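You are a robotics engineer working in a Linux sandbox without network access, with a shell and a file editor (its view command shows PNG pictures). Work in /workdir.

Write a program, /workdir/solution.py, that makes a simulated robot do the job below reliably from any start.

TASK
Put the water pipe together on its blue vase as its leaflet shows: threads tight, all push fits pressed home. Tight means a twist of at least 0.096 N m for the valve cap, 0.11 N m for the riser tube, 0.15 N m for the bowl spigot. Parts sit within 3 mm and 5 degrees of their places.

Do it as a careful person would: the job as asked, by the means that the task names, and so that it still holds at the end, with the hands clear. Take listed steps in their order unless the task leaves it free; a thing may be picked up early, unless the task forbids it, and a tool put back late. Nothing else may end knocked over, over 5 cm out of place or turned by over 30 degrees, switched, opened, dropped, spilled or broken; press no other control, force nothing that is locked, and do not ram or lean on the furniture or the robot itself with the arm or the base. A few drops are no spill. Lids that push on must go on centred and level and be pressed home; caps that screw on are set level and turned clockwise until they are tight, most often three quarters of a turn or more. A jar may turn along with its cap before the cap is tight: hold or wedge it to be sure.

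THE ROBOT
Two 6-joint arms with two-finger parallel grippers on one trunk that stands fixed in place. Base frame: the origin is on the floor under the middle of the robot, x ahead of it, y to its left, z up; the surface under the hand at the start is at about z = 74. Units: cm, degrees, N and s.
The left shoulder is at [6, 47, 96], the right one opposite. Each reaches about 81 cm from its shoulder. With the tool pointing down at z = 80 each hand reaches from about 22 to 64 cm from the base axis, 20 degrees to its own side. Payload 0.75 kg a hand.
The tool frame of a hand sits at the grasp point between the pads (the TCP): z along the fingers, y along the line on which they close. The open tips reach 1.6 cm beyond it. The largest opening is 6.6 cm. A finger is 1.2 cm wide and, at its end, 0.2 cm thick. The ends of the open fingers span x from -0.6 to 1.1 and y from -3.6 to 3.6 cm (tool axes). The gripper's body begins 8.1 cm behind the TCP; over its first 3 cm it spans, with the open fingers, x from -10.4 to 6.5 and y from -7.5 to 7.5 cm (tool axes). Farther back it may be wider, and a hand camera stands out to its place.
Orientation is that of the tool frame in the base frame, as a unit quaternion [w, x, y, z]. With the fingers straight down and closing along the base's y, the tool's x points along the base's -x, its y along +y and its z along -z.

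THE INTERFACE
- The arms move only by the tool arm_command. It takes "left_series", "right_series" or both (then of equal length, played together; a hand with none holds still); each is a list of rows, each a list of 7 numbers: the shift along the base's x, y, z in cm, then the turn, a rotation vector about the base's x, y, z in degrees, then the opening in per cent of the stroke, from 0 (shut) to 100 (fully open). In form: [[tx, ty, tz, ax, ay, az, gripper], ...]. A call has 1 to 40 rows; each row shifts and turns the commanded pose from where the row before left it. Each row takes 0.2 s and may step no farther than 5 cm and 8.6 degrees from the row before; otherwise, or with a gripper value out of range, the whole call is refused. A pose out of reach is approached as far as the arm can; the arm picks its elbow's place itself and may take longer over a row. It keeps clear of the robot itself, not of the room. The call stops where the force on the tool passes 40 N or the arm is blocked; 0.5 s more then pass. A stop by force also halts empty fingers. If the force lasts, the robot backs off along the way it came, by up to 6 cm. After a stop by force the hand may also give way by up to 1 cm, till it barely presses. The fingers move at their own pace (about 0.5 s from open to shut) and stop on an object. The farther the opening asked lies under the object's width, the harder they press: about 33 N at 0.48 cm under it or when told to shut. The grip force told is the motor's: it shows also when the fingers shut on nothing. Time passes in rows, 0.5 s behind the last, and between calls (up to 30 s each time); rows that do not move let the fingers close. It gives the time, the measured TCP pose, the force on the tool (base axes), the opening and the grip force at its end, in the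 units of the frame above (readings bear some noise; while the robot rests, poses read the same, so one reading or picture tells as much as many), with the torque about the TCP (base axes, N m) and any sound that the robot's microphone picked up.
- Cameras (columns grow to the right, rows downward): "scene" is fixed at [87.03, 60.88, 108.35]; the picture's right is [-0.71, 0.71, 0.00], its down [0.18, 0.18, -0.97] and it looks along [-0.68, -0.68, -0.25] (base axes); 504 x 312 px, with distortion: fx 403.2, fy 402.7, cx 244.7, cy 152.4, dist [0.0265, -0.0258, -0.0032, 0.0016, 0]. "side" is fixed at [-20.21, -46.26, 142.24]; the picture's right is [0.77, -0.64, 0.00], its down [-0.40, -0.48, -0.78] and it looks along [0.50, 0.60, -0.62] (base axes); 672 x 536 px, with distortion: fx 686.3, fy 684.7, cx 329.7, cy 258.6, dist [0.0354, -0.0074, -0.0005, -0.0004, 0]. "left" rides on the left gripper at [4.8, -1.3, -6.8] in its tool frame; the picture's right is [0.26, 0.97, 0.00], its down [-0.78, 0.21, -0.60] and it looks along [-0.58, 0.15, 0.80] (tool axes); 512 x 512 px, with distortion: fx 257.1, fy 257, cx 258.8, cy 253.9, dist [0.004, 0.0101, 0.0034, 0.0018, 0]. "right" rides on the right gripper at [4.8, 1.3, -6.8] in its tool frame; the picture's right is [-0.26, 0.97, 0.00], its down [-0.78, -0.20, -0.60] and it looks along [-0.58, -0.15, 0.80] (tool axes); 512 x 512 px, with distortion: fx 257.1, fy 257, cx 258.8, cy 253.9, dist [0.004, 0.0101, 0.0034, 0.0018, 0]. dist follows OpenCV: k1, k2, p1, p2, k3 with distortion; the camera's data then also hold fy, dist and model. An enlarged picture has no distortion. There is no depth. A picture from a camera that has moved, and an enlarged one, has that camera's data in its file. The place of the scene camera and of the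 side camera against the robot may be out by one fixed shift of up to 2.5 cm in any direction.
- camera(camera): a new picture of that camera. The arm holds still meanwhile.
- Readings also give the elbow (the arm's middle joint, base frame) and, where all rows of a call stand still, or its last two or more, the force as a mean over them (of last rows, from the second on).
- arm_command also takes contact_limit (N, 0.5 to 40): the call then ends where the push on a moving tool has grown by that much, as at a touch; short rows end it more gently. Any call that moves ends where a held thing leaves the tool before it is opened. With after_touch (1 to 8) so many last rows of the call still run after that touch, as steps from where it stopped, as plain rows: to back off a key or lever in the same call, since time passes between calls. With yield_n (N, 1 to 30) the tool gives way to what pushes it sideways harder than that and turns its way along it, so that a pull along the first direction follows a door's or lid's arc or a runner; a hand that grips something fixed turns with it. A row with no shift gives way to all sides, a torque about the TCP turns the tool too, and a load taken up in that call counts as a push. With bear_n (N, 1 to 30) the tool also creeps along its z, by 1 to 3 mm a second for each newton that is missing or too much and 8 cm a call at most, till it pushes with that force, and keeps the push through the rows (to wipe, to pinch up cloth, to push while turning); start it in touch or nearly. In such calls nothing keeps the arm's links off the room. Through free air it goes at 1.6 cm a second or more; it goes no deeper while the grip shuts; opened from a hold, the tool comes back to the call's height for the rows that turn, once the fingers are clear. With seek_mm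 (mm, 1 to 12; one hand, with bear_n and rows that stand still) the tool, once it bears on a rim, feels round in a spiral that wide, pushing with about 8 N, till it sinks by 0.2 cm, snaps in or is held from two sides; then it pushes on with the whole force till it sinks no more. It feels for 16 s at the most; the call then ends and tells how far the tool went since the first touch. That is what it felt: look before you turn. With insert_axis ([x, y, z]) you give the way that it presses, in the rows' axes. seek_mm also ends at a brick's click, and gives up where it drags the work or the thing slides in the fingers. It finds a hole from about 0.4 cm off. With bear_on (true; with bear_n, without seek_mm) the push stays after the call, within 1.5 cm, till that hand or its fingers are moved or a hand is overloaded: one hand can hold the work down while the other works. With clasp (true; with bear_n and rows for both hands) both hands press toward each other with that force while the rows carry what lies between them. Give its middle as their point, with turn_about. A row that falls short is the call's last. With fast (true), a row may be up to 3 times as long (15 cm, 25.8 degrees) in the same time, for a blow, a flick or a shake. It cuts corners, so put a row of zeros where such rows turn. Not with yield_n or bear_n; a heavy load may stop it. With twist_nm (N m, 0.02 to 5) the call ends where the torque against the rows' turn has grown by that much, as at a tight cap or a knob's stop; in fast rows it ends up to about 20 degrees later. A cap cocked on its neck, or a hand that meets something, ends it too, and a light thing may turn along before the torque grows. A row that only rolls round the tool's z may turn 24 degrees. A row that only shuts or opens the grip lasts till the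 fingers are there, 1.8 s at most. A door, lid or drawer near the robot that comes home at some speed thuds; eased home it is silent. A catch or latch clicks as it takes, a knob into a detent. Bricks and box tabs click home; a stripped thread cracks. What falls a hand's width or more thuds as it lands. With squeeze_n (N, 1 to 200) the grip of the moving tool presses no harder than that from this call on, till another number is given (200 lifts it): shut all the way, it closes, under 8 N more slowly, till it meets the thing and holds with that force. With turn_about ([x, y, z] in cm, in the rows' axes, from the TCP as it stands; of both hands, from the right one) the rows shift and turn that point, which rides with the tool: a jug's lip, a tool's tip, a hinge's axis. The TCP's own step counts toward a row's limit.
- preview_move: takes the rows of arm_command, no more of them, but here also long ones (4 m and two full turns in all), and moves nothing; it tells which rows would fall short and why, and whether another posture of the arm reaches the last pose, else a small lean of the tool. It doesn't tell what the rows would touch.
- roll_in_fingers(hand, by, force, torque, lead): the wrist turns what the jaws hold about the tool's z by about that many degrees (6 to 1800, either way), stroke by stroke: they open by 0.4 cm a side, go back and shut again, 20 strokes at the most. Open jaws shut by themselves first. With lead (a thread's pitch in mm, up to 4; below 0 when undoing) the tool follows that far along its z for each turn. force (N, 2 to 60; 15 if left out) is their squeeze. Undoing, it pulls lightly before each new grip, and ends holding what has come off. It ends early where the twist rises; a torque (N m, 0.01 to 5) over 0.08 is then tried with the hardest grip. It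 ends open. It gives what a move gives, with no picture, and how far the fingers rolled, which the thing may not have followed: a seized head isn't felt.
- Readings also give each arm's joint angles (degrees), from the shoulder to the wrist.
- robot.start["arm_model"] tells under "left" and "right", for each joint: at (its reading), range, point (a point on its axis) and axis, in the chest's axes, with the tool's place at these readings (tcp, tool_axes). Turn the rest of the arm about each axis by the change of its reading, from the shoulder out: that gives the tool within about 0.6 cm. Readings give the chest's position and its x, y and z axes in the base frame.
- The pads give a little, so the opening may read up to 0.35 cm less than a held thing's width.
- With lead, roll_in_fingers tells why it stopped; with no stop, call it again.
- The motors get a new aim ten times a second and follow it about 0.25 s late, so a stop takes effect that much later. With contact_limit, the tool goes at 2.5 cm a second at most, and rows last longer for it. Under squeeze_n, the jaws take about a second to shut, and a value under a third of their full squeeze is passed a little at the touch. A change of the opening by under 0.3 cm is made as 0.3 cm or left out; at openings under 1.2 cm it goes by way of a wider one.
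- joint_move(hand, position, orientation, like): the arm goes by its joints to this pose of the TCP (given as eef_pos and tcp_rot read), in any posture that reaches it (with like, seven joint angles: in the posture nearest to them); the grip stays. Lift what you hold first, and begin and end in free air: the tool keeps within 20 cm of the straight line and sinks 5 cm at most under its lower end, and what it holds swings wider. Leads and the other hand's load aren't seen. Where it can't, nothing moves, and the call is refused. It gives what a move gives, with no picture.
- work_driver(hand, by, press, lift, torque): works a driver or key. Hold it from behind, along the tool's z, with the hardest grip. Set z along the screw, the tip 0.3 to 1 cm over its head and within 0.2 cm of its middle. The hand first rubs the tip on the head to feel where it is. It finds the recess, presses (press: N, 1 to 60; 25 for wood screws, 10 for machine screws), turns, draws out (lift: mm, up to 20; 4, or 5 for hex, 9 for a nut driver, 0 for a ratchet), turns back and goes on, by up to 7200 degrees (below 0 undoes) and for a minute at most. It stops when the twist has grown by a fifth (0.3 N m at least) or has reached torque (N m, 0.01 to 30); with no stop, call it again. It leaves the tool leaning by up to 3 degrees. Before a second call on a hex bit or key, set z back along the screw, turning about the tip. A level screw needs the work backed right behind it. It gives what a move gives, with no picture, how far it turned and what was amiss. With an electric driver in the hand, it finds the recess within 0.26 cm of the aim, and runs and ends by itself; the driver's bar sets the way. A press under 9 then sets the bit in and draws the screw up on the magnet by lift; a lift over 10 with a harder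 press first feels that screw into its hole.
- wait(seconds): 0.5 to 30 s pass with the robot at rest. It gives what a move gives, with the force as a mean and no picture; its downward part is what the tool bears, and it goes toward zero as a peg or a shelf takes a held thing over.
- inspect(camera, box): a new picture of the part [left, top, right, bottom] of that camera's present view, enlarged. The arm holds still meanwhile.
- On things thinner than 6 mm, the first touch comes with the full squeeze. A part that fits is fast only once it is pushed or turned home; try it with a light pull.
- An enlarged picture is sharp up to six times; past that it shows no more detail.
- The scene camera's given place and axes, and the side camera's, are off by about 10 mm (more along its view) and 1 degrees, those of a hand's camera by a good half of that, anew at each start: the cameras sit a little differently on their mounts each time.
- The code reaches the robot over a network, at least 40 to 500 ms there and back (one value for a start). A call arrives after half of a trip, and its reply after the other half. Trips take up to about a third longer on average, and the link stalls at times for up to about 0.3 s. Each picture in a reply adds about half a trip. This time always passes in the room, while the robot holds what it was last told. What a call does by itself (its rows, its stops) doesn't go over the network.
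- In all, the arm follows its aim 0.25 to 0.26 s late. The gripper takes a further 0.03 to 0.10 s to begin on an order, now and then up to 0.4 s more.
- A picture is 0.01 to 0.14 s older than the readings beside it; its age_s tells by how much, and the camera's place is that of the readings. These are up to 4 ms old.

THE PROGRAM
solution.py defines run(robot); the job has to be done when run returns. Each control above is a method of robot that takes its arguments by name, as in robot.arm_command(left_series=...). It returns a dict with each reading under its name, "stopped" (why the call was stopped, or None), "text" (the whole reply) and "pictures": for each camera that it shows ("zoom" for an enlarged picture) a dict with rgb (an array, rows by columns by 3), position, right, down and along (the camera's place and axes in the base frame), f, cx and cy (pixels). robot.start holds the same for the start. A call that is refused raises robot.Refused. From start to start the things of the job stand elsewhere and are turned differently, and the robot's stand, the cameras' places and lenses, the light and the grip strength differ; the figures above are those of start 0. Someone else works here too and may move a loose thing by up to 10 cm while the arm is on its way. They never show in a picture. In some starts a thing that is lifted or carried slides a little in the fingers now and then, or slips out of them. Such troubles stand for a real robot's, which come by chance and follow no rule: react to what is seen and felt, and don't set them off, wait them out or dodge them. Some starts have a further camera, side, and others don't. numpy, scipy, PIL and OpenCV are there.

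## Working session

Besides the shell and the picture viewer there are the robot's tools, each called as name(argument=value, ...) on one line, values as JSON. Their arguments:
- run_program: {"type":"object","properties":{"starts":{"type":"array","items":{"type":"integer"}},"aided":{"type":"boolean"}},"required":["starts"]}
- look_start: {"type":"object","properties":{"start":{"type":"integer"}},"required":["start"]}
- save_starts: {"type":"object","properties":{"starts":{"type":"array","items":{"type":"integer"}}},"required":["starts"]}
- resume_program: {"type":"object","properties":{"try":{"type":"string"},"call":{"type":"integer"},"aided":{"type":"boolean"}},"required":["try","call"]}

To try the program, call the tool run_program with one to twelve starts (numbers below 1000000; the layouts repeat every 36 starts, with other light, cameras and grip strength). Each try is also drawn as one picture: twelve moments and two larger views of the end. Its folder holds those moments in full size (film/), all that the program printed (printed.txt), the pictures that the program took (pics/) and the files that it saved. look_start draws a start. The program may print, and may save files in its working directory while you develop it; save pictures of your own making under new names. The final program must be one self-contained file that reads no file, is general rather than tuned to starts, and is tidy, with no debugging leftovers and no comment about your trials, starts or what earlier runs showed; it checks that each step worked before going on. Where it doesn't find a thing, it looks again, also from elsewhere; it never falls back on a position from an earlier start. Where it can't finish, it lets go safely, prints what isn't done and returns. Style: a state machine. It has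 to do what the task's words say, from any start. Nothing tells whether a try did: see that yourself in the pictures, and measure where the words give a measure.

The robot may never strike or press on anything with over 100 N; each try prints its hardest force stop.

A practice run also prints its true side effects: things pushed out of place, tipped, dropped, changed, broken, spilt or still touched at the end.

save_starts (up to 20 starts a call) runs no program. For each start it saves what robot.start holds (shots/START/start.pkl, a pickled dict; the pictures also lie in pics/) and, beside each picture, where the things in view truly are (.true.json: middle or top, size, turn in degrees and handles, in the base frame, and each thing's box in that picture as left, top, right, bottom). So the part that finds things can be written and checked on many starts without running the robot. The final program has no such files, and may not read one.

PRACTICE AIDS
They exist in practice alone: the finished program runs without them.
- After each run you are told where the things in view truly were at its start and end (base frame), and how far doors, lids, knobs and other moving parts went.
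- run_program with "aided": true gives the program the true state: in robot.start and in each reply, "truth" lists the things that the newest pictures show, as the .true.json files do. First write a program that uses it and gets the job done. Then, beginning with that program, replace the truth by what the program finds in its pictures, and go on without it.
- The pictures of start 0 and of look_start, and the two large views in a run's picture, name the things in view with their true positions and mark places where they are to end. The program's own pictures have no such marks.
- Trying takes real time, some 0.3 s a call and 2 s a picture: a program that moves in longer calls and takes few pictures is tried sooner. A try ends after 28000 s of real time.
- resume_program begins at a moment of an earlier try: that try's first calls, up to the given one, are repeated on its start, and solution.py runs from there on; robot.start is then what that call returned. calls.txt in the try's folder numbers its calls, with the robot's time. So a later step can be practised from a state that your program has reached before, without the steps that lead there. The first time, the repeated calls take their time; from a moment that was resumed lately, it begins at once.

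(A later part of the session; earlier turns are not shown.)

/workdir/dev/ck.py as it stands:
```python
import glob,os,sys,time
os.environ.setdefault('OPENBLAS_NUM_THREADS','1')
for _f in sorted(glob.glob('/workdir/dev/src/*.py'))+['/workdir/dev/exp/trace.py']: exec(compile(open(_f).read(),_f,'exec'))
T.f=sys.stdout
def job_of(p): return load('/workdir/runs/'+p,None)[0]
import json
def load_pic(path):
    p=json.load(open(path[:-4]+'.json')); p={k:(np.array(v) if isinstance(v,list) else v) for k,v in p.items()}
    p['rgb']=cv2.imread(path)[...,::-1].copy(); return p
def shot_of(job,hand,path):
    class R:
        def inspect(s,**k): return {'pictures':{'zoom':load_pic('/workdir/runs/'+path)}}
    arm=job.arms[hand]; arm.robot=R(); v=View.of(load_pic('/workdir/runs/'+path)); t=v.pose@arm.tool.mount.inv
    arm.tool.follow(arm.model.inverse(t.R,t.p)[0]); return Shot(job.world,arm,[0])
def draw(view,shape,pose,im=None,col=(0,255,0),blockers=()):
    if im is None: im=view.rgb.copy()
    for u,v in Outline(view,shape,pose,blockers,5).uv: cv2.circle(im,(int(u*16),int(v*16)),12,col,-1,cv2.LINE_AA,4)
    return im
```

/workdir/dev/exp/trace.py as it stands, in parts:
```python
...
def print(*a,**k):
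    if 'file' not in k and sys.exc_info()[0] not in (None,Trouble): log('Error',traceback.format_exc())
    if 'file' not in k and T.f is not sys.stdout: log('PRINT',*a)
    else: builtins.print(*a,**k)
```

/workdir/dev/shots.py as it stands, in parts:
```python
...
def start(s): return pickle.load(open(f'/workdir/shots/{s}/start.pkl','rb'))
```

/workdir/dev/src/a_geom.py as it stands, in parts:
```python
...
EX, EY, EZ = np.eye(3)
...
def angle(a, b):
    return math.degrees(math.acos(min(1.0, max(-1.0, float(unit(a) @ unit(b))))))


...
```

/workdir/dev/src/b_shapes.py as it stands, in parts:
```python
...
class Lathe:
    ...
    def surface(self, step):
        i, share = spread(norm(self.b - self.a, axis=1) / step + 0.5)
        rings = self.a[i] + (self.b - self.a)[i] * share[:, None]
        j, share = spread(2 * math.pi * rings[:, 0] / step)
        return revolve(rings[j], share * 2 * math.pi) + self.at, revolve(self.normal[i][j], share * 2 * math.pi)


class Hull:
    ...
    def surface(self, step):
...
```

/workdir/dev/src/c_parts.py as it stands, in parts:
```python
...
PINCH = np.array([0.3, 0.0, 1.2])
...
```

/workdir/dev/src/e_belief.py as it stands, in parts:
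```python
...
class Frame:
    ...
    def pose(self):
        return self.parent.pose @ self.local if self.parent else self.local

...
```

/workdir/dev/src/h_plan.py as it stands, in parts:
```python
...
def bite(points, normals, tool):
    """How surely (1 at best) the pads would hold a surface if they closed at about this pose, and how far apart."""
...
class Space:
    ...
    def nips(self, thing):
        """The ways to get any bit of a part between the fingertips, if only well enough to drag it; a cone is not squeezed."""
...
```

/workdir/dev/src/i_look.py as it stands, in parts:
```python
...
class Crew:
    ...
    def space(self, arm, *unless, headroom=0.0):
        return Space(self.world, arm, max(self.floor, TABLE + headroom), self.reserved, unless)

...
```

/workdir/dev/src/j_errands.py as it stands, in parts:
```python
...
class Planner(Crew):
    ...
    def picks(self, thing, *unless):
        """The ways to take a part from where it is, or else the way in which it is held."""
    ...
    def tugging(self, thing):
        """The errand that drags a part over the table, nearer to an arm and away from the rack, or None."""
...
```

```bash
cd /workdir/dev; cat src/h_plan.py
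```

```text
# ---------------------------------------------------------------- the leaflet's steps, and ways to hold the parts

class Step:
    """A part's seat on the part under it, how far above the seat the two meet, and how it is made fast.

    The fingertips can press on the part at a (height, opening), and a push fit then snaps home.
    A thread is turned by a pinch at a (height, width) and needs a torque (N m).
    """

    def __init__(self, name, onto, seat, entry, offset=0.0, stem=0.0, press=None, snaps=False, torque=None, pinch=None):
        self.name, self.onto, self.entry, self.mouth = name, onto, entry, entry + stem
        self.press, self.snaps, self.torque, self.pinch = press, snaps, torque, pinch
        self.seat = Pose(p=(offset, 0, seat))


STEPS = [
    Step("white seal", "vase", 8.9, 1.6, press=(2.5, 4.3), snaps=True),
    Step("hub", "white seal", -6.0, 1.82, stem=6.68, press=(10.6, 3.8), snaps=True),
    Step("ball", "hub", 10.7, 1.22, -PORT),
    Step("black seal", "hub", 11.11, 1.0, PORT, press=(1.8, 1.6), snaps=True),
    Step("valve cap", "hub", 10.77, 1.15, -PORT, torque=0.096, pinch=(0.6, 2.58)),
    Step("hose spigot", "black seal", 0.5, 1.3, press=(4.1, 0.0), snaps=True),
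    Step("riser", "hub", 10.78, 0.67, press=(1.5, 1.7), torque=0.11, pinch=(0.45, 2.79)),
    Step("collar", "riser", 1.5, 6.9, press=(2.6, 1.5)),
    Step("bead", "riser", 4.1, 4.3, press=(3.0, 1.55)),
    Step("dish", "riser", 7.1, 1.3, press=(0.26, 1.6)),
    Step("bowl spigot", "riser", 7.5, 0.9, press=(1.3, 2.05), torque=0.15, pinch=(0.45, 2.7)),
    Step("orange seal", "bowl spigot", 1.3, 1.5, press=(0.79, 2.6), snaps=True),
    Step("head", "orange seal", 0.79, 1.21, press=(5.2, 4.75), snaps=True),
    Step("lid", "head", 4.5, 0.7, press=(1.6, 2.5)),
]
HUB, OFF_AXIS = STEPS[1], STEPS[2:6]

# Places to pinch: the point (x, z) on the part, its width there, the slope of the wall (degrees), and how far
# a soft part is squashed to hold it. A cone can only be pinched at its foot (z = 0), with the fingertips on the table.
HOLDS = {
    "vase": [(0, 9.4, 5.27)],
    "white seal": [(2.18, 2.15, 0.95), (1.91, 0.4, 0.43)],
    "hub": [(PORT, 11.55, 2.3), (-PORT, 11.5, 1.78), (4.6, 9.7, 2.4), (-4.6, 9.7, 2.4), (0, 9.8, 5.19), (0, 7.55, 3.38)],
    "ball": [(0, 0.8, 1.2)],
    "black seal": [(0, 1.6, 2.3, 0, 0.16), (0, 0.3, 1.62, 0, 0.16)],
    "valve cap": [(0, 1.4, 2.58), (0, 0.5, 2.58)],
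    "hose spigot": [(0, 3.35, 1.34), (0, 1.7, 1.88)],
    "riser": [(0, 3.0, 1.0), (0, 6.6, 1.0), (0, 1.0, 2.79), (0, 0.45, 2.79)],
    "collar": [(0, 0, 3.57)],
    "bead": [(0, 1.7, 3.8)],
    "dish": [(5.5, 1.05, 0.25, 33)],
    "bowl spigot": [(0, 2.2, 1.58), (0, 0.7, 2.7)],
    "orange seal": [(0, 1.6, 2.35, 0, 0.2), (0, 0.4, 3.19, 0, 0.2)],
    "head": [(0, 4.55, 5.37), (0, 0.9, 3.57)],
    "lid": [(0, 2.8, 1.77), (0, 0.8, 5.6)],
}
AMPLE, SCANT = 1.5, 0.9
SPINS = [Pose(rot(EZ * spin)) for spin in range(0, 360, 15)]
# The far corners (x, y toward the middle, z) of the boxes that the robot keeps clear round its trunk and a shoulder.
TRUNK = np.array([[17.7, 99.0, 85.3], [15.0, -33.0, 92.0]])
PARK = np.array([10.0, -25.0, 105.0, 0.0, 100.0, 0.0])


def on_tiptoe(R, z):
    """The tool's pose with these axes in which the lowest edge of the fingertips is at this height on a part's axis."""
    return Pose(R, z * EZ - R @ [PINCH[0] - np.clip(1.4 * R[2, 0], -0.35, 0.35), 0, TIP])


class Grip:
    """The tool's pose in a part's frame, the part's width there, and the openings that let it in and hold it."""

    rank, low = 0.0, False

    def __init__(self, pose, width, play, closing=0.0):
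        self.pose, self.width, self.opening, self.closing = pose, width, min(width + play, Arm.STROKE), closing

    def holds(self, width):
        """Whether fingers that came to rest this far apart have the part as planned."""
        return abs(width - (self.closing or self.width - 0.15)) < 0.5 if self.width else width > 0.3

    @classmethod
    def on(cls, R, play, x, z, width, slope=0, squash=None):
        R = rot(EY * slope) @ R
        grip = cls(Pose(R, [x, 0, z] - R @ PINCH), width, play, width - squash if squash else 0.0)
        if z == 0:
            grip.pose, grip.low = on_tiptoe(R, 0.13 + 0.2 * abs(R[2, 0])), True
        return grip

    def at(self, pose):
        return Grip(pose @ self.pose, self.width, self.opening - self.width)

    def gap(self, body):
        """The least gap to the part's own points as the hand comes in and the fingers begin to close."""
        stages = [(back, hand_balls(self.opening)) for back in (0, 0.7, 1.5, 3)] + [(0, hand_balls(self.width + 0.7))]
        return min((body.query(backed(self.pose, back) @ balls[:, :3])[0] - balls[:, 3]).min() for back, balls in stages)


@functools.lru_cache(None)
def grips(name, play):
    """The grips on a part, each ranked by its place and by the play that the open fingers leave."""
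    body, found = cKDTree(SHAPES[name].surface(0.15)[0]), []
    for rank, hold in enumerate(HOLDS[name]):
        spins = range(0, 360, 30) if name == "hub" else (90, -90) if hold[0] else (0,)
        for spin, tilt in itertools.product(spins, range(-168, 181, 12 if play == AMPLE else 6)):
            grip = Grip.on(tool_axes(spin, tilt), play, *hold)
            if grip.gap(body) > 0.21:
                grip.rank = rank * (0.3 if name == "hub" else 1.5) + 5 * (AMPLE - play)
                found.append(grip)
    return found


def bite(points, normals, tool):
    """How surely (1 at best) the pads would hold a surface if they closed at about this pose, and how far apart."""
    (x, y, z), facing = (tool.inv @ points).T, normals @ tool.R[:, 1]
    squares, widths = [], []
    for aside, deeper in ((0, 0), (0.3, 0), (-0.3, 0), (0, 0.25), (0, -0.25)):
        between = (abs(x - PINCH[0] - aside) < 0.45) & (abs(z - TIP + 0.55 - deeper) < 0.5) & (abs(y) < Arm.STROKE / 2)
        if between.sum() < 6:
            return 0.0, 0.0
        low, high = y[between].min(), y[between].max()
        squares.append(min(facing[between & (y > high - 0.1)].max(), -facing[between & (y < low + 0.1)].min()))
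        widths.append(high - low)
    return min(squares) - np.ptp(widths) / 3, widths[0]


def alike(name, pose, every):
    """The poses that are the same to a thing as this one; for one that stands, at every so many degrees."""
    if not SHAPES[name].round:
        return [pose]
    plain = Pose(rot(EZ * heading(pose.axis)) @ rot(EY * angle(pose.axis, EZ)), pose.p)
    if abs(pose.axis[2]) > 0.7:
        return [plain @ Pose(rot(EZ * spin)) for spin in range(0, 360, every)]
    return [plain @ Pose(rot(EZ * (side + spin))) for side in (0, 180) for spin in (-45, -36, *range(-30, 31, 5), 36, 45)]


def backed(tool, distance):
    return tool.shifted(-distance * tool.axis)


# ---------------------------------------------------------------- planning postures and routes

@functools.lru_cache(60)
def hand_balls(width):
    """Balls (x, y, z, radius) that cover the hand at this opening."""
    half = [(x, width / 2 + 0.08 + 0.27 * h, TIP - h, 0.08 + 0.17 * h) for h in (0.1, 0.6, 1.2, 2.0, 3.0, 4.2)
            for x in np.linspace(-0.1 - 0.25 * h, 0.76 + 0.08 * h, 3)]
    half += [(x, width / 2 + 1.5, z, 1.15) for x in (-1.7, 0, 1.7) for z in (-4.4, -6.2)]
    half += [(x, y, -8.5, 2.0) for x in (-1.1, 1.1) for y in (1.2, 3.7, 6.2)]
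    half += [(4.9, 1.1, -7.5, 2.3), (-5.5, 0.5, -12, 3.2), (-8.2, 0.5, -12, 3.2)]
    return np.vstack([half, np.multiply(half, [1, -1, 1, 1]), [(0, 0, z, 4.0) for z in (-12.5, -16, -19.5)]])


def arm_balls(tool, q, balls):
    """The middles and radii of the balls round the hand and the forearm, for a stack of postures."""
    R, tcp, elbow, wrist, _ = tool.model.chain(q)
    forearm = elbow[:, None] + (wrist - elbow)[:, None] * np.linspace(0.2, 0.9, 7)[:, None]
    middles = np.concatenate([balls[:, :3] @ R.transpose(0, 2, 1) + tcp[:, None], forearm], 1)
    return tool.base.local @ middles, np.r_[balls[:, 3], np.full(7, 3.8)]


def cloud(name, pose):
    shape = SHAPES[name]
    return pose @ shape.surface(0.4 if shape.radius < 15 else 1.2)[0]


class Space:
    """The room that an arm has among the things and the furniture."""

    def __init__(self, world, arm, floor, reserved, unless):
        self.world, self.arm, self.tool, self.floor = world, arm, arm.tool, floor
        things = [thing for thing in world.things.values() if thing.known or thing.base.name == "vase" and thing.sightings]
        points = [cloud(thing.name, thing.pose) for thing in things if thing not in (*unless, arm.held)]
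        self.tree = cKDTree(np.vstack([*points, *reserved, np.zeros((1, 3))]), balanced_tree=False)
        self.clutter = world.chart.away(world.chart.clutter())

    def balls(self):
        """The balls round the hand as it is now, and round what it holds."""
        hand = hand_balls(round(max(self.arm.width, self.arm.opening), 1))
        if not self.arm.held:
            return hand
        load = self.arm.held.local @ self.arm.held.shape.surface(1.0)[0]
        return np.vstack([hand, np.c_[load, np.full(len(load), 0.2)]])

    def gaps(self, q, balls):
        """For each posture, the least gap between the arm and the room."""
        points, radii = arm_balls(self.tool, q, balls)
        z = points[..., 2]
        things = np.minimum(self.tree.query(points, distance_upper_bound=6.5)[0], 6.5)
        as_read = arm_balls(self.tool, q - self.tool.errors[0], balls)[0]
        trunk = norm(np.maximum((self.tool.base.local.inv @ as_read)[:, :, None] * [1, self.tool.model.side, 1] - TRUNK, 0),
                     axis=-1).min(-1)
        clutter = np.hypot(self.world.chart.read(self.clutter, points), np.maximum(z - TABLE - 3, 0))
        floor = z - self.floor - radii
        return np.min([things - radii, trunk - radii, floor + 0.5, 4 * floor - 0.3, np.maximum(clutter - radii, 0.25)], (0, 2))

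    def apart(self, q, balls):
        """For each posture, the least gap to the other arm, where it is and where it is about to be."""
        other = self.arm.other
        theirs, sizes = arm_balls(other.tool, np.array([other.tool.q, *other.claims]), hand_balls(round(other.width)))
        points, radii = arm_balls(self.tool, q, balls)
        distance, nearest = cKDTree(theirs.reshape(-1, 3)).query(points, 3)
        return (distance - sizes[nearest % len(sizes)] - radii[:, None]).min((1, 2))

    def strain(self, q, room):
        """What a posture costs for being near a joint's limit, a straight wrist or a straight arm."""
        cost = 10 / (abs(room) + 1.5) + 4 * np.exp(-(q[:, 4] / 14) ** 2) + (q[:, 3] / 80) ** 2 + (q[:, 5] / 160) ** 4
        straight = 10 * np.exp((math.degrees(self.tool.model.crank) + 10 - q[:, 2]) / 14)
        return np.where(room > 0, cost + straight, np.inf)

    def rate(self, tools, opening, rise):
        """What it costs to work at each of these tool poses, to back away from it and to rise from it."""
        R, p = np.array([tool.R for tool in tools]), np.array([tool.p for tool in tools])
        there = self.tool.solve(R, p)
        solved = [there] + [self.tool.solve(R, p + shift, there[0]) for shift in (-2 * R[..., 2], -5 * R[..., 2], rise * EZ)]
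        cost = np.max([self.strain(q, room) for q, room in solved], 0)
        for failed in self.arm.failures:
            cost += 4 * np.exp(-norm(p - failed.p, axis=1) / 3 - norm(R - failed.R, axis=(1, 2)) ** 2)
        gap = np.full(len(tools), 1.8)
        for q, _ in solved:
            some = np.isfinite(cost) & (gap > 0.08)
            gap[some] = np.minimum(gap[some], self.gaps(q[some], hand_balls(round(opening, 1))))
        return np.where(gap > 0.08, cost + 1.2 / np.maximum(gap, 0.08), np.inf)

    def route(self, goal, margin):
        """Postures that lead to the goal and, away from their ends, keep a margin to everything; or None."""
        start, balls, random = self.tool.q, self.balls(), np.random.default_rng(int(10 * margin))
        nodes = [start, goal]
        for q in (start, goal):
            pose = self.tool.at(q)
            aside = random.uniform([-9, -9, 0], [9, 9, 22], (8 if margin > 1.9 else 24, 3))
            for shift in (4 * EZ, 9 * EZ, 15 * EZ, -6 * pose.axis, -12 * pose.axis, *aside):
                raised, room = self.tool.solve(pose.R, pose.p + shift, q)
                nodes += [raised] * int(room > 0)
        for share, back, bend in random.uniform([-0.2, 5, -10], [1.2, 50, 35], (30, 3)):
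            between = start + (goal - start) * np.clip(share + random.normal(0, 0.2, 6), 0, 1)
            nodes.append(np.clip(between + [0, -back, bend, 0, (back - bend) / 2, 0], *(self.tool.model.limits + [6, -6]).T))
        nodes = np.array(nodes)
        nodes = nodes[np.r_[True, True, self.gaps(nodes[2:], balls) > 0]]
        ends = np.minimum(self.gaps(nodes[:2], balls), self.apart(nodes[:2], balls) - 1)
        tips = self.tool.model.chain(nodes[:2])[1]

        def clear(a, b):
            q = np.linspace(a, b, int(abs(b - a) @ [1.0, 1.0, 0.8, 0.3, 0.4, 0.2] / (margin + 0.5)) + 3)
            need = (ends - 0.25 + 0.07 * margin * norm(self.tool.model.chain(q)[1][:, None] - tips, axis=-1)).min(1)
            return (np.minimum(self.gaps(q, balls), self.apart(q, balls) - 1) >= np.minimum(need, margin)).all()

        lengths = norm((nodes[:, None] - nodes) * [1, 1, 1, 0.6, 0.6, 0.4], axis=-1) + 6
        tried = set()
        while True:
            before = dijkstra(lengths, indices=0, return_predecessors=True)[1]
            if before[1] < 0:
                return None
            path = [1]
            while path[0]:
                path.insert(0, before[path[0]])
            for edge in set(zip(path, path[1:])) - tried:
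                tried.add(edge)
                lengths[edge] *= clear(*nodes[list(edge)])
            if all(lengths[edge] for edge in zip(path, path[1:])):
                return nodes[path[1:]]

    def viewpoint(self, points, distances, slopes, worth):
        """The posture from which the camera best sees these points; worth(sight, distance) rates a line of sight."""
        target, gaze = points.mean(0), swing([-0.2, 0, 1], EZ)
        lines = list(itertools.product(range(0, 360, 15), slopes))
        R = np.array([tool_axes(azimuth, 90 - slope) for azimuth, slope in lines])
        line, roll, distance = np.array(list(itertools.product(range(len(lines)), range(5), distances))).T
        sight = R[line, :, 2]
        R = R[line] @ turns(2, np.radians(60.0 * (roll - 2))) @ gaze
        eyes = target - sight * distance[:, None]
        q, room = self.tool.solve(R, eyes - R @ self.tool.mount.p)
        cost = 0.5 * self.strain(q, room - 2) + norm(q - self.tool.q, axis=1) / 150 - worth(sight, distance)
        other, balls = self.arm.other, self.balls()
        screens = [(shape, other.tool.pose) for shape in (HAND, *fingers(round(other.width, 2)))]
        screens += [(thing.shape, thing.pose) for thing in self.world.known()]

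        @functools.lru_cache(None)
        def hidden_share(k):
            eye = Pose(p=eyes[line == k][0]).inv
            near = [(shape, eye @ pose) for shape, pose in screens if in_line(
                SHAPES["white seal"], eye @ Pose(p=target), shape, eye @ pose)]
            return hidden(eye @ points, near).mean()

        best = np.inf, None
        for i in np.argsort(cost):
            if cost[i] >= best[0] - 1.0:
                break
            total = cost[i] + 5 * hidden_share(line[i])
            if total < best[0] and self.apart(q[[i]], balls)[0] > 3 and self.gaps(q[[i]], balls)[0] > 2.2:
                best = total, q[i]
        return best[1]

    def ways(self, choice, poses, rise, balance=None):
        """For each grip of a choice that will do, the best of these poses of a part at which to take it or to let it go.

        A heavy part pivots in the fingers if its point of balance lies far to the side of the line on which they close.
        """
        found, up = [], np.array([pose.R[2] for pose in poses])
        for grip in choice:
            lean = up @ grip.pose.R
            askew = abs(lean[:, 1]) - abs(grip.pose.R[2, 1])
            some = np.flatnonzero((lean[:, 2] < 0.25) & (askew < 0.75))
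            if len(some):
                cost = self.rate([poses[i] @ grip.pose for i in some], grip.opening, rise) + grip.rank / 2
                cost += np.degrees(np.arccos(np.minimum(-lean[some, 2], 1))) / 30 + 5 * abs(askew[some])
                if balance is not None:
                    cost += (up[some] @ cross(balance - grip.pose @ PINCH, grip.pose.R[:, 1]) / 2) ** 6
                found.append(Way(cost.min(), self.arm, grip, poses[some[cost.argmin()]]))
        return sorted((way for way in found if way.cost < np.inf), key=first)

    def nips(self, thing):
        """The ways to get any bit of a part between the fingertips, if only well enough to drag it; a cone is not squeezed."""
        spots = [(x, 0, z) for x, z, *_ in HOLDS[thing.name]] + [z * EZ for z in np.arange(0.7, thing.shape.height, 1.4)]
        ahead, found = heading(thing.middle - self.tool.model.shoulder), []
        axes = [tool_axes(ahead + aside, tilt, roll) for aside in range(-56, 57, 8)
                for tilt in (0, 12, 24, *range(34, 63, 4)) for roll in range(-90, 91, 15)]
        for spot in np.maximum(thing.pose @ np.array(spots), [-np.inf, -np.inf, TABLE + 0.65]):
            tools = [Pose(R, spot - R @ (PINCH + 0.1 * EZ)) for R in axes]
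            for opening in (2.8, 4.4, Arm.STROKE):
                costs = self.rate(tools, opening, 1.0)
                for i in np.argsort(costs)[:min(60, np.isfinite(costs).sum())]:
                    square, width = bite(*thing.shape.surface(0.15), thing.pose.inv @ tools[i])
                    grip = Grip(thing.pose.inv @ tools[i], 0.0, opening, width * (thing.name == "collar"))
                    if square > 0.4:
                        found.append(Way(costs[i] + 25 * (1 - square) + 4 * abs(tools[i].R[2, 1]), self.arm, grip, thing.pose))
        return found


Way = collections.namedtuple("Way", "cost arm grip pose")


class Errand:
    """An arm takes a part at one pose and brings it to another, where the other arm's errand may begin."""

    def __init__(self, thing, pick, put, onward=None):
        self.thing, self.arm, self.grip, self.start, self.goal = thing, pick.arm, pick.grip, pick.pose, put.pose
        self.onward, self.cost = onward, pick.cost + put.cost + (onward.cost + 2 if onward else 0)


def hands_gap(one, other):
    """The room between two hands as they come to these grips and close, less an allowance that grows toward the wrists."""
    balls = [np.vstack([hand_balls(grip.width), hand_balls(grip.opening), hand_balls(grip.opening) - [0, 0, 2, 0]])
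             for grip in (one, other)]
    sizes = [each[:, 3] + 0.08 * (TIP - each[:, 2]) for each in balls]
    return (cdist(one.pose @ balls[0][:, :3], other.pose @ balls[1][:, :3]) - sizes[0][:, None] - sizes[1]).min()


@functools.lru_cache(4000)
def spin_between(name, giver, taker):
    """The turn of a part about its axis that leaves most room between two hands with these grips, or None."""
    gap, spin = max(((hands_gap(giver, taker.at(spin)), spin) for spin in SPINS[::3 if SHAPES[name].round else 24]), key=first)
    return spin if gap > 0.25 else None


def meeting(thing, spaces, pick, put):
    """The errand in which one hand passes a part to the other in free air, or None."""
    spin = spin_between(thing.name, pick.grip, put.grip)
    if spin is None:
        return None
    tools = {pick.arm: pick.grip.pose, put.arm: spin @ put.grip.pose}
    facing = swing(tools[pick.arm].axis - tools[put.arm].axis, put.arm.model.shoulder - pick.arm.model.shoulder)
    R = np.array([rot([pitch, 0, yaw]) @ rot(EY * roll) @ facing
                  for pitch, yaw, roll in itertools.product((-20, 0, 20), (-25, 0, 25), range(0, 360, 20))])
    spots = np.array(list(itertools.product((27, 35, 43), (-20, -10, 0, 10, 20), (TABLE + 12, TABLE + 20))), float)
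    R, spots = np.tile(R, (len(spots), 1, 1)), np.repeat(spots, len(R), 0)
    p, cost, postures = spots - R @ thing.pivot, (spots[:, 2] - TABLE) / 12, {}
    for arm, tool in tools.items():
        postures[arm], room = arm.tool.solve(R @ tool.R, p + R @ tool.p)
        cost = cost + spaces[arm].strain(postures[arm], room - 6)
    for i in np.argsort(cost)[:min(60, (cost < 12).sum())]:
        poses = Pose(R[i], p[i]), Pose(R[i], p[i]) @ spin
        if spaces[pick.arm].tree.query(cloud(thing.name, poses[0]), distance_upper_bound=3)[0].min() > 3:
            give, take = (Way(spaces[way.arm].rate([pose @ way.grip.pose], way.grip.opening, 0)[0] / 2, way.arm, way.grip, pose)
                          for way, pose in zip((pick, put), poses))
            if give.cost + take.cost < cost[i] / 2 + 1.5:
                return Errand(thing, pick, give, Errand(thing, take, put))
    return None
```

```bash
cd /workdir/dev; cat > /tmp/t.py <<'E'
import sys; sys.path.insert(0,'/workdir/dev')
from ck import *
for p,name in (('038_start19/ck_0248_choose.pkl','hub'),('037_start27/ck_0291_choose.pkl','hub'),('041_start52/ck_0853_choose.pkl','collar')):
    j=job_of(p); th=j.things[name] if name else j.errand.thing; t0=time.process_time()
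    print(p,th.name,th.middle,'picks',[(w.arm.hand,round(w.cost,1),(w.grip.pose@PINCH).round(1)) for w in sorted(j.picks(th),key=first)[:3]])
    for arm in j.arms:
        for n in sorted(j.space(arm).nips(th),key=first)[:8]:
            t=n.pose@n.grip.pose
            print(' ',arm.hand,round(n.cost,1),(n.grip.pose@PINCH).round(1),'y',n.grip.pose.R[:,1].round(1),'tilt',round(angle(t.axis,-EZ)),n.grip.opening,np.round(bite(*th.shape.surface(.15),n.grip.pose),2))
    e=j.tugging(th); print('  TUG',e and (e.arm.hand,e.cost,(e.grip.pose@PINCH).round(1),e.goal.p-e.start.p),time.process_time()-t0)
E
timeout 500 python3 /tmp/t.py; sort -n /tmp/a.txt | cut -c1-230
```

```text
038_start19/ck_0248_choose.pkl hub [65.75  5.93 76.61] picks []
  left 9.4 [ 4.2  0.  11.6] y [-0.5  0.9  0. ] tilt 54 6.6 [0.99 2.33]
  left 10.1 [ 4.2  0.1 11.6] y [-0.6  0.8  0. ] tilt 50 6.6 [1.   2.32]
  left 10.4 [ 4.2  0.  11.6] y [-0.5  0.9  0. ] tilt 54 4.4 [0.99 2.33]
  left 10.5 [ 4.2  0.1 11.6] y [-0.6  0.8  0. ] tilt 50 4.4 [1.   2.32]
  left 10.5 [ 4.2  0.  11.6] y [-0.4  0.9  0.1] tilt 58 4.4 [0.99 2.35]
  left 10.5 [ 4.2  0.  11.6] y [-0.5  0.9 -0. ] tilt 54 6.6 [0.99 2.34]
  left 10.7 [ 4.2  0.1 11.6] y [-0.6  0.8  0. ] tilt 46 4.4 [1.  2.3]
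  left 11.0 [4.7 0.1 9.7] y [ 0.4 -0.8  0.6] tilt 46 6.6 [0.87 3.06]
  TUG ('left', np.float64(29.337134727802816), array([ 4.2,  0. , 11.6]), array([-7.79, -4.5 ,  0.  ])) 42.396248406
037_start27/ck_0291_choose.pkl hub [68.87  5.2  76.59] picks []
  TUG None 8.683753668999998
041_start52/ck_0853_choose.pkl collar [61.51  6.16 75.34] picks [('left', np.float64(10.8), array([0.1, 0. , 0.8])), ('left', np.float64(15.0), array([-0.1,  0. ,  0.8]))]
  left 9.5 [-0.1  0.   2.2] y [0.2 1.  0. ] tilt 34 4.4 [0.85 2.66]
  left 9.5 [-0.1  0.   2.2] y [0.2 1.  0. ] tilt 34 6.6 [0.85 2.66]
  left 11.4 [-0.1  0.   2.2] y [0.3 0.9 0.2] tilt 38 6.6 [0.79 2.73]
  left 11.5 [-0.1  0.   2.2] y [0.3 0.9 0.2] tilt 38 4.4 [0.79 2.73]
  left 12.7 [-0.1  0.   2.2] y [0.3 0.9 0.1] tilt 34 6.6 [0.78 2.73]
  left 13.7 [-0.1  0.   2.2] y [0.3 0.9 0.1] tilt 34 4.4 [0.78 2.73]
  left 14.6 [-0.1  0.   2.2] y [0.4 0.8 0.3] tilt 42 6.6 [0.69 2.98]
  left 15.2 [-0.1  0.   2.2] y [0.5 0.8 0.3] tilt 38 6.6 [0.7  2.88]
  TUG ('left', np.float64(27.321717417381258), array([-0.1,  0. ,  2.2]), array([-9.19, -9.19,  0.  ])) 8.957759750000001
36 64s [ 39. -11.] down 2 tug 0 offer 1 ['collar 14', 'dish 19'] []
```

```bash
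cd /workdir/dev; cat src/f_arm.py src/i_look.py
```

```text
# ---------------------------------------------------------------- moving an arm

class Trouble(Exception):
    """A step did not work out; the message tells what was seen or felt."""


class Arm:
    """Drives one arm to true postures, allowing for the give (degrees per N m) and the drag in its joints."""

    STROKE = 6.6
    GIVE = np.array([0.3, 0.155, 0.17, 0.7, 0.35, 1.0])
    DRAG = np.array([0.27, 0.1, 0.08, 0.1, 0.1, 0.28])
    DRAG_UNDER_LOAD = np.array([0.0, 0.08, 0.08, 0.0, 0.0, 0.0])

    def __init__(self, robot, belief, sounds, hand):
        self.robot, self.sounds, self.hand, self.other = robot, sounds, hand, None
        self.model = Kinematics(robot.start, hand)
        motors = self.read(robot.start)
        self.lens = View.of(robot.start["pictures"][hand])
        self.tool = Tool(belief, self.model, motors, self.model.forward(motors).inv @ self.lens.pose)
        self.sense, self.opening, self.held, self.steadies = np.zeros(6), self.STROKE, None, False
        self.claims, self.failures = [], []
        self.aim = self.lead(motors)

    @property
    def busy(self):
        return bool(self.held or self.steadies)

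    def read(self, reply):
        self.width, self.force = reply[self.hand + "_width"], np.array(reply[self.hand + "_force"])
        self.torque = np.array(reply[self.hand + "_wrist_torque"])
        axes = Rotation.from_quat(np.roll(reply[self.hand + "_tcp_rot"], -1)).as_matrix()
        motors = np.array(reply[self.hand + "_joint angles"])[Kinematics.MOVING]
        return self.model.refined(motors, 0.03, Pose(axes, reply[self.hand + "_eef_pos"]), (0.02, 0.06))

    def listen(self, reply):
        self.sounds.update(re.findall("snap|pop", str(reply.get("heard"))))
        return reply

    def heed(self, reply):
        for arm in (self, self.other):
            arm.tool.follow(arm.read(reply))
        self.listen(reply)
        for arm in (self, self.other):
            if arm.held and f"({arm.hand} hand): the held thing left" in str(reply["stopped"]):
                thing, arm.held = arm.held, None
                thing.put(thing.pose, variances(0.3, 3.0))
                thing.trust = 0.0
                raise Trouble(f"the {thing.name} slipped out of the {arm.hand} hand")
        return reply

    def picture(self, box=None):
        if box is None:
            view = View.of(self.listen(self.robot.camera(camera=self.hand))["pictures"][self.hand])
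        else:
            view = View.of(self.listen(self.robot.inspect(camera=self.hand, box=box))["pictures"]["zoom"])
        self.tool.follow(self.model.refined(self.tool.motors, 0.2, view.pose @ self.tool.mount.inv, (0.01, 0.03)))
        return view

    def box_round(self, point, radius):
        """The square of the camera's picture that shows a ball in the room."""
        uv = self.lens.project(self.tool.camera.pose.inv @ point + radius * np.vstack([np.eye(3), -np.eye(3)]))
        half = int(np.clip(0.55 * np.ptp(uv, axis=0).max(), 43, self.lens.size.min() // 2))
        u, v = np.clip(uv.mean(0), half, self.lens.size - half).astype(int).tolist()
        return [u - half, v - half, u + half, v + half]

    def lag(self, motors, push=0.0):
        """The aim that holds the motors at these angles while the tool pushes down (N), and the drag to either side."""
        borne = (WEIGHTS.get(self.held.name, 0.3) if self.held else 0.0) - push
        load = self.model.weights(motors) - 0.01 * np.degrees(borne * self.model.jacobian(motors)[2])
        return motors - self.GIVE * load, self.DRAG + self.DRAG_UNDER_LOAD * abs(load)

    def lead(self, motors, push=0.0):
        middle, drag = self.lag(motors, push)
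        return middle + self.sense * drag

    def resync(self):
        self.aim = self.lead(self.tool.motors)

    def play(self, aims, pace):
        """Takes the aim through these motor angles, at up to pace cm a row."""
        rows, before = [], self.model.forward(self.aim)
        for aim in aims:
            rates = [self.model.jacobian(q) @ (aim - self.aim) for q in np.linspace(self.aim, aim, 5)]
            count = int(max(max(norm(rate[:3]) / pace, norm(rate[3:]) / min(7.8, 8 * pace)) for rate in rates)) + 1
            shares = np.r_[np.arange(0.5 if pace > 2 else 1, count), count] / count
            for pose in map(self.model.forward, self.aim + shares[:, None] * (aim - self.aim)):
                rows.append([*difference(pose, before, np.zeros(3)).tolist(), 100 * self.opening / self.STROKE])
                before = pose
            self.aim = aim
        for start in range(0, len(rows), 40):
            reply = self.heed(self.robot.arm_command(**{self.hand + "_series": rows[start:start + 40]}))
            if reply["stopped"] or "can't take that pose" in reply["text"]:
                self.resync()
                return reply["stopped"]
        return None

    def move(self, postures, pace=4.0, free=True, push=0.0):
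        """Goes through true postures: in free air, till it has swung out, or else perhaps held up by what it touches."""
        aims, motors = [], self.tool.motors
        middle, drag = self.lag(motors, push)
        self.sense = np.clip((self.aim - middle) / drag, -1, 1)
        for goal in map(self.tool.motors_for, postures):
            sense, most = self.sense, np.minimum(0.8 + 0.3 * abs(goal - motors), 1)
            self.sense = np.clip(sense + (goal - motors) / 0.1, np.minimum(-most, sense), np.maximum(most, sense))
            if abs(sense - self.sense)[:3].max() > 1:
                aims.append(self.lead(motors, push))
            aims.append(self.lead(goal, push))
            motors = goal
        rest = 1 + int(1 + pace) if free else 1
        stopped = self.play(aims + aims[-1:] * rest, pace)
        if free:
            self.resync()
            if stopped:
                raise Trouble(f"the {self.hand} arm was stopped: {stopped}")
        return stopped

    def glide(self, pose, pace=1.0, free=True):
        """Takes the tool to a pose along a straight line."""
        here = self.tool.pose
        shares = np.linspace(0, 1, int(norm(pose.p - here.p) / 2.5) + 2)[1:]
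        solved = [self.tool.solve(step.R, step.p, self.tool.q) for step in (here.toward(pose, s) for s in shares)]
        if min(room for _, room in solved) < -4:
            raise Trouble(f"a place is beyond the reach of the {self.hand} arm")
        return self.move([q for q, _ in solved], pace, free)

    def reach(self, pose, within, point=PINCH, pace=1.0):
        """Glides to a pose and corrects, until a point of the tool is within so many cm of its place."""
        miss = pose @ point - self.tool.pose @ point
        for attempt in range(6):
            if norm(miss * [1, 1, 0.6]) < within * (1 + attempt / 8):
                break
            askew = norm(rotvec(pose.R @ self.tool.pose.R.T)) > 1.0
            self.glide(pose if askew or norm(miss) > 1.0 else self.tool.pose.shifted(miss), pace)
            before, miss = miss, pose @ point - self.tool.pose @ point
            if attempt and norm(miss) > 0.2 + 1.5 * within and norm(miss - before) < 0.08:
                raise Trouble(f"the {self.hand} hand met something on its way")

    def lean(self, pose, force):
        """Pushes straight down with about this force (N) on what holds the tool up at a pose."""
        here, below = (self.tool.motors_for(self.tool.solve(pose.R, pose.p - depth * EZ, self.tool.q)[0]) for depth in (0, 1))
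        self.sense = np.clip(3 * (below - here), -1, 1) * min(force / 5, 1)
        return self.play([self.lead(here, force)] * 3, 0.5)

    def set_fingers(self, opening):
        self.opening = float(np.clip(opening, 0.0, self.STROKE))
        self.play([self.aim], 1.0)

    def spread(self):
        """Has empty fingers open during the next move, which clears the camera's view."""
        if not self.held:
            self.opening = self.STROKE


# ---------------------------------------------------------------- getting about and looking round

COLOURED = ("blue", "clay", "green", "orange", "wood", "brass", "red")
GREY = ("white", "black", "steel")
WORK_MIDDLE = np.array([40.0, 0.0, TABLE])
BOXES = ([128, 0, 384, 256], [0, 0, 256, 256], [256, 0, 512, 256])
POINTERS = ("hub", "black seal", "valve cap")


def verdict(checks):
    """True if any of these checks saw its thing, else False if any missed it in plain view, else None."""
    return max((bool(check) for check in checks if check is not None), default=None)


class Crew:
    """The two arms, which keep out of each other's way and lend each other their eyes."""

    def __init__(self, robot):
        self.world = World(robot)
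        self.arms, self.things, self.chart = self.world.arms, self.world.things, self.world.chart
        self.floor, self.todo, self.reserved = TABLE + 15, list(STEPS), []

    @property
    def newest(self):
        """The part that is being fitted; those fitted before it move only with the vase."""
        return self.things[self.todo[0].name] if self.todo else None

    def seat(self, step):
        """The pose in which a part is home; once the hub is in, it is turned as the hub is."""
        pose, hub = self.things[step.onto].pose @ step.seat, self.things["hub"]
        return spun_like(pose, hub.pose) if hub.base.name == "vase" else pose

    def space(self, arm, *unless, headroom=0.0):
        return Space(self.world, arm, max(self.floor, TABLE + headroom), self.reserved, unless)

    def travel(self, arm, goal):
        """Takes an arm to a posture round all that is known to be in the way."""
        for attempt, margin in enumerate((2.0, 1.95, 1.8, 1.2, 0.7)):
            route = self.space(arm).route(goal, margin)
            if route is not None:
                arm.move(route, 3.0 if arm.held else 4.0)
                if abs(arm.tool.q - goal).max() < 6:
                    return
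            elif attempt == 0 and goal is not PARK and not arm.other.busy:
                self.park(arm.other)
        raise Trouble(f"the {arm.hand} arm found no clear way")

    def park(self, arm):
        arm.claims = arm.other.claims = []
        self.travel(arm, PARK)

    def approach(self, arm, pose, *later):
        """Takes the tool to a pose, with the other arm clear of that and of the poses that are to follow."""
        near = arm.tool.solve(later[-1].R, later[-1].p)[0]
        postures = np.array([arm.tool.solve(each.R, each.p, near)[0] for each in (pose, *later)])
        space, arm.other.claims = self.space(arm), []
        if not arm.other.busy and space.apart(postures, space.balls()).min() < 2.5:
            self.park(arm.other)
        arm.failures.append(later[-1])
        self.travel(arm, postures[0])
        arm.failures.pop()
        arm.claims = list(postures)

    def go_see(self, arm, *view):
        """Takes an arm to the best viewpoint, if there is one, high enough to clear parts that may have strayed."""
        q = self.space(arm, headroom=4.0).viewpoint(*view)
        if q is not None:
            self.travel(arm, q)
        return q is not None

    def calibrate(self, arm):
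        """Learns where the hand's camera sits, from pictures of the fingers at two openings."""
        for opening in (3.0, Arm.STROKE):
            arm.set_fingers(opening)
            shot = Shot(self.world, arm, [120, 120, 400, 400])
            fit = shot.match(arm.tool, fingers(round(arm.width, 2))[0])
            if fit.score > 0.3:
                shot.absorb(arm.tool, fit)

    def hope(self, wanted, near):
        """Rates the chart's squares as places of missing things: near a point, or among the other parts."""
        leads = [thing.middle for thing in self.world.known() if thing.name not in FIXTURES and thing.trust > SURE]
        middle = np.mean([*leads, WORK_MIDDLE], 0) if near is None else near
        hope = np.exp(-norm((self.chart.spots - middle)[..., :2] / ([28, 40] if near is None else 14), axis=-1) ** (
            2 if near is None else 1))
        hope *= np.clip(self.chart.away(self.chart.clutter()) / 8, 0.05, 1)
        if self.things["leaflet"].known:
            behind = self.things["leaflet"].pose.inv @ self.chart.spots
            hope *= (behind[..., 0] < -8) | (abs(behind[..., 1]) > 21)
        for thing in map(self.things.get, wanted):
            if 0 < thing.trust <= SURE:
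                hope += 6 * (norm((self.chart.spots - thing.middle)[..., :2], axis=-1) < 6)
        return hope

    def search(self, wanted, views, near=None):
        """Looks over the table, from one place after another, until the wanted things are found."""
        self.chart.searched[:] = 0
        sights = [EZ]
        for count in range(views):
            if all(self.things[name].trust > SURE for name in wanted):
                break
            promise = ndimage.gaussian_filter(self.hope(wanted, near) * 0.4 ** self.chart.searched, 7, mode="constant")
            spot = self.chart.spots[np.unravel_index(promise.argmax(), promise.shape)]
            self.chart.searched += norm(self.chart.spots - spot, axis=-1) < 9
            arm = min(self.arms, key=lambda arm: norm(spot - arm.model.shoulder))
            ring = spot + np.array([4 * level(azimuth) + EZ for azimuth in range(0, 360, 45)])
            if norm((arm.other.tool.pose.p - spot)[:2]) < 32:
                self.park(arm.other)
            arm.spread()
            arm.other.claims = []
            if self.go_see(arm, ring, (30, 34, 40), (50, 62, 74, 86), lambda sight, distance: (
                    -3 * sight[:, 2] - distance / 10 - (sight @ np.transpose(sights)).max(1) ** 9)):
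                sights.append(unit(spot - arm.tool.camera.pose.p))
                self.sweep(arm, len(wanted) == 1 or count > 7)

    def sweep(self, arm, fallen):
        self.world.relax()
        shots = [Shot(self.world, arm, box) for box in BOXES]
        for shot in shots:
            self.world.review(shot)
            self.world.scan(shot, COLOURED, fallen)
        if self.floor > TABLE:
            self.world.seek_leaflet(arm)
        for shot in shots:
            self.world.scan(shot, GREY, fallen)
        for shot in shots:
            self.chart.add(shot)

    def pipe(self):
        """The vase and the parts that are fast on it, those that show most clearly first."""
        parts = [thing for thing in self.world.known() if thing.base.name == "vase" and thing is not self.newest]
        return sorted(parts, key=lambda part: (PAINT[part.name] == "steel", -part.shape.radius))

    def look(self, arm, thing, margin=1.0):
        """Checks a thing in a close picture."""
        return self.world.check(Shot.of(self.world, arm, thing, margin), thing, thing if thing is self.newest else thing.base)

    def look_at_pipe(self, arm, point=None, radius=None):
        """Checks the pipe and then the newest part, in a picture of one place or of it all; gives both verdicts."""
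        vase = self.things["vase"]
        if point is None:
            top = self.seat(self.todo[0]) @ self.newest.pivot
            point, radius = (vase.middle + top) / 2, max(norm(vase.middle - top) / 2 + 3, 8)
        shot = Shot(self.world, arm, arm.box_round(point, radius))
        fits = {part.name: self.world.check(shot, part, None if part.name in ("hose spigot", "riser", "dish") else vase, 0.45)
                for part in self.pipe() if part.name == self.todo[0].onto or part.name != "ball" and shot.shows(part.middle)}
        seen = verdict(fits.values()) if verdict(map(fits.get, POINTERS)) is not False else False
        return seen, self.world.check(shot, self.newest, self.newest)

    def make_sure(self, arm, thing, insist=True):
        """Checks that a thing is where it is believed to be, if need be through the other hand's camera."""
        seen = self.look(arm, thing)
        if insist and seen and seen.score < 0.53 and not thing.parent:
            self.world.reconsider(arm, thing, seen)
        if not seen and (insist or seen is False):
            if not arm.other.busy:
                self.watch(arm.other, thing, arm.tool)
            if not self.look(arm.other, thing):
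                lost = thing if thing is self.newest else thing.base
                lost.trust = SURE if lost.parent or lost.name == "vase" else 0.0
                raise Trouble(f"the {thing.name} was not seen where it should be")

    def find_again(self, thing):
        """Looks for a thing near its place in a hand or on the pipe, and then over the table."""
        placed = thing.parent or thing.name == "vase"
        if not ((placed or thing.middle[2] > TABLE + 7) and self.find_near(thing)):
            thing.trust *= not placed
            self.search([thing.name], 10, thing.middle if thing.sightings else None)
            if not thing.known or thing.name == "vase" and not self.find_near(thing):
                thing.trust, thing.sightings = min(thing.trust, SURE), thing.sightings * bool(placed)
                raise Trouble(f"the {thing.name} was not found")
        thing.trust = max(thing.trust, SURE + 0.01)
        self.world.settle(self.things["vase"])
        for arm in self.arms:
            if arm.held and arm.held.parent is not arm.tool:
                arm.held = None

    def find_near(self, thing):
        """Looks from one side after another, ever more widely, round the place where a thing is believed to be."""
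        arm = min((arm for arm in self.arms if not arm.held), key=lambda arm: norm(thing.middle - arm.model.shoulder))
        pointers, sights = [part for part in self.pipe() if part.name in POINTERS and part.base is thing], []
        for share in (1, 3, 7) if thing.name == "vase" else (1, 2, 3):
            thing.jostle(0.7 if thing is arm.other.held else share)
            sights.append(self.watch(arm, thing, arm.tool, thing.middle + 8 * bool(pointers) * EZ, sights))
            if thing is arm.other.held:
                pairs = itertools.product(*((range(0, 360, 12), [0]) if thing.shape.round else [range(-84, 85, 12)] * 2))
                found = self.find_turn(arm, thing, [thing], PINCH, [rot(EY * a) @ rot(thing.local.axis * b) for a, b in pairs])
            else:
                fit = self.look(arm, thing, 1 + share)
                found = fit and fit.score > 0.45 and fit.weakest() > 0.15 and (not pointers or self.find_turn(
                    arm, thing, pointers, thing.middle + 9 * EZ, [rot(EZ * turn) for turn in range(0, 360, 10)]))
            if found:
                return True
        return False

    def find_turn(self, arm, thing, parts, point, rotations):
        """Tries these rotations of a thing, about a point of what bears it, against a picture of its parts."""
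        start, middle = thing.local, thing.pose @ thing.local.inv @ point
        shot = Shot(self.world, arm, arm.box_round(middle, 1.3 * thing.shape.radius + 1))
        inward, blockers = shot.camera.pose.inv, shot.blockers(*(part.shape for part in parts), SHAPES["hose spigot"])

        def agreement(R, closely=False):
            thing.local = start.turned(R, point)
            return sum(shot.match(part, part.shape).score if closely else
                       search(shot.view, part.shape, inward @ part.pose, 0.7, blockers)[0][0] for part in parts)

        thing.jostle(0.7)
        likely = [np.eye(3)] + sorted(rotations, key=agreement, reverse=True)[:5]
        agreement(max(likely, key=functools.partial(agreement, closely=True)))
        found = any([self.world.check(shot, part, least=0.47) for part in parts])
        if not found:
            thing.local = start
        return found

    def face_leaflet(self):
        """Looks at the leaflet from far enough off to see both of its ends."""
        leaflet = self.things["leaflet"]
        spot = leaflet.middle if leaflet.known else WORK_MIDDLE + [30, 0, 12]
        arm = min(self.arms, key=lambda arm: norm(spot - arm.model.shoulder))
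        self.park(arm.other)
        if self.go_see(arm, spot[None] - 2 * EX, (42, 48, 54), (15, 25, 35), lambda sight, distance: (
                5 * sight[:, 0] + distance / 10)):
            leaflet.trust /= 2
            self.world.seek_leaflet(arm)

    def watch(self, arm, thing, reference, point=None, shunned=()):
        """Takes an arm to where its camera tells most about how a thing lies against another; gives its line of sight."""
        point, radius = thing.middle if point is None else point, min(thing.shape.radius, 2.0)
        doubt = self.world.doubt_between(thing, reference, point)[:3, :3] + 0.02 ** 2 * np.eye(3)

        def worth(sight, distance):
            along = sight[:, :, None] * sight[:, None]
            gain = (along / 0.012 ** 2 + (np.eye(3) - along) / 0.0015 ** 2) / distance[:, None, None] ** 2
            left = np.trace(np.linalg.inv(np.linalg.inv(doubt) + gain), axis1=1, axis2=2)
            return -np.log(left) - distance / 12 - sum(4 * np.exp(6 * (sight @ old - 1)) for old in shunned)

        ring = point + np.array([radius * level(azimuth) + z * EZ for azimuth in range(0, 360, 45) for z in (-0.7, 0.7)])
        arm.spread()
        arm.claims = []
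        views = ((26, 32), (30, 45)) if thing.name == "vase" else ((15, 19, 24, 31), (12, 24, 38))
        self.go_see(arm, ring, *views, worth)
        return unit(point - arm.tool.camera.pose.p)
```

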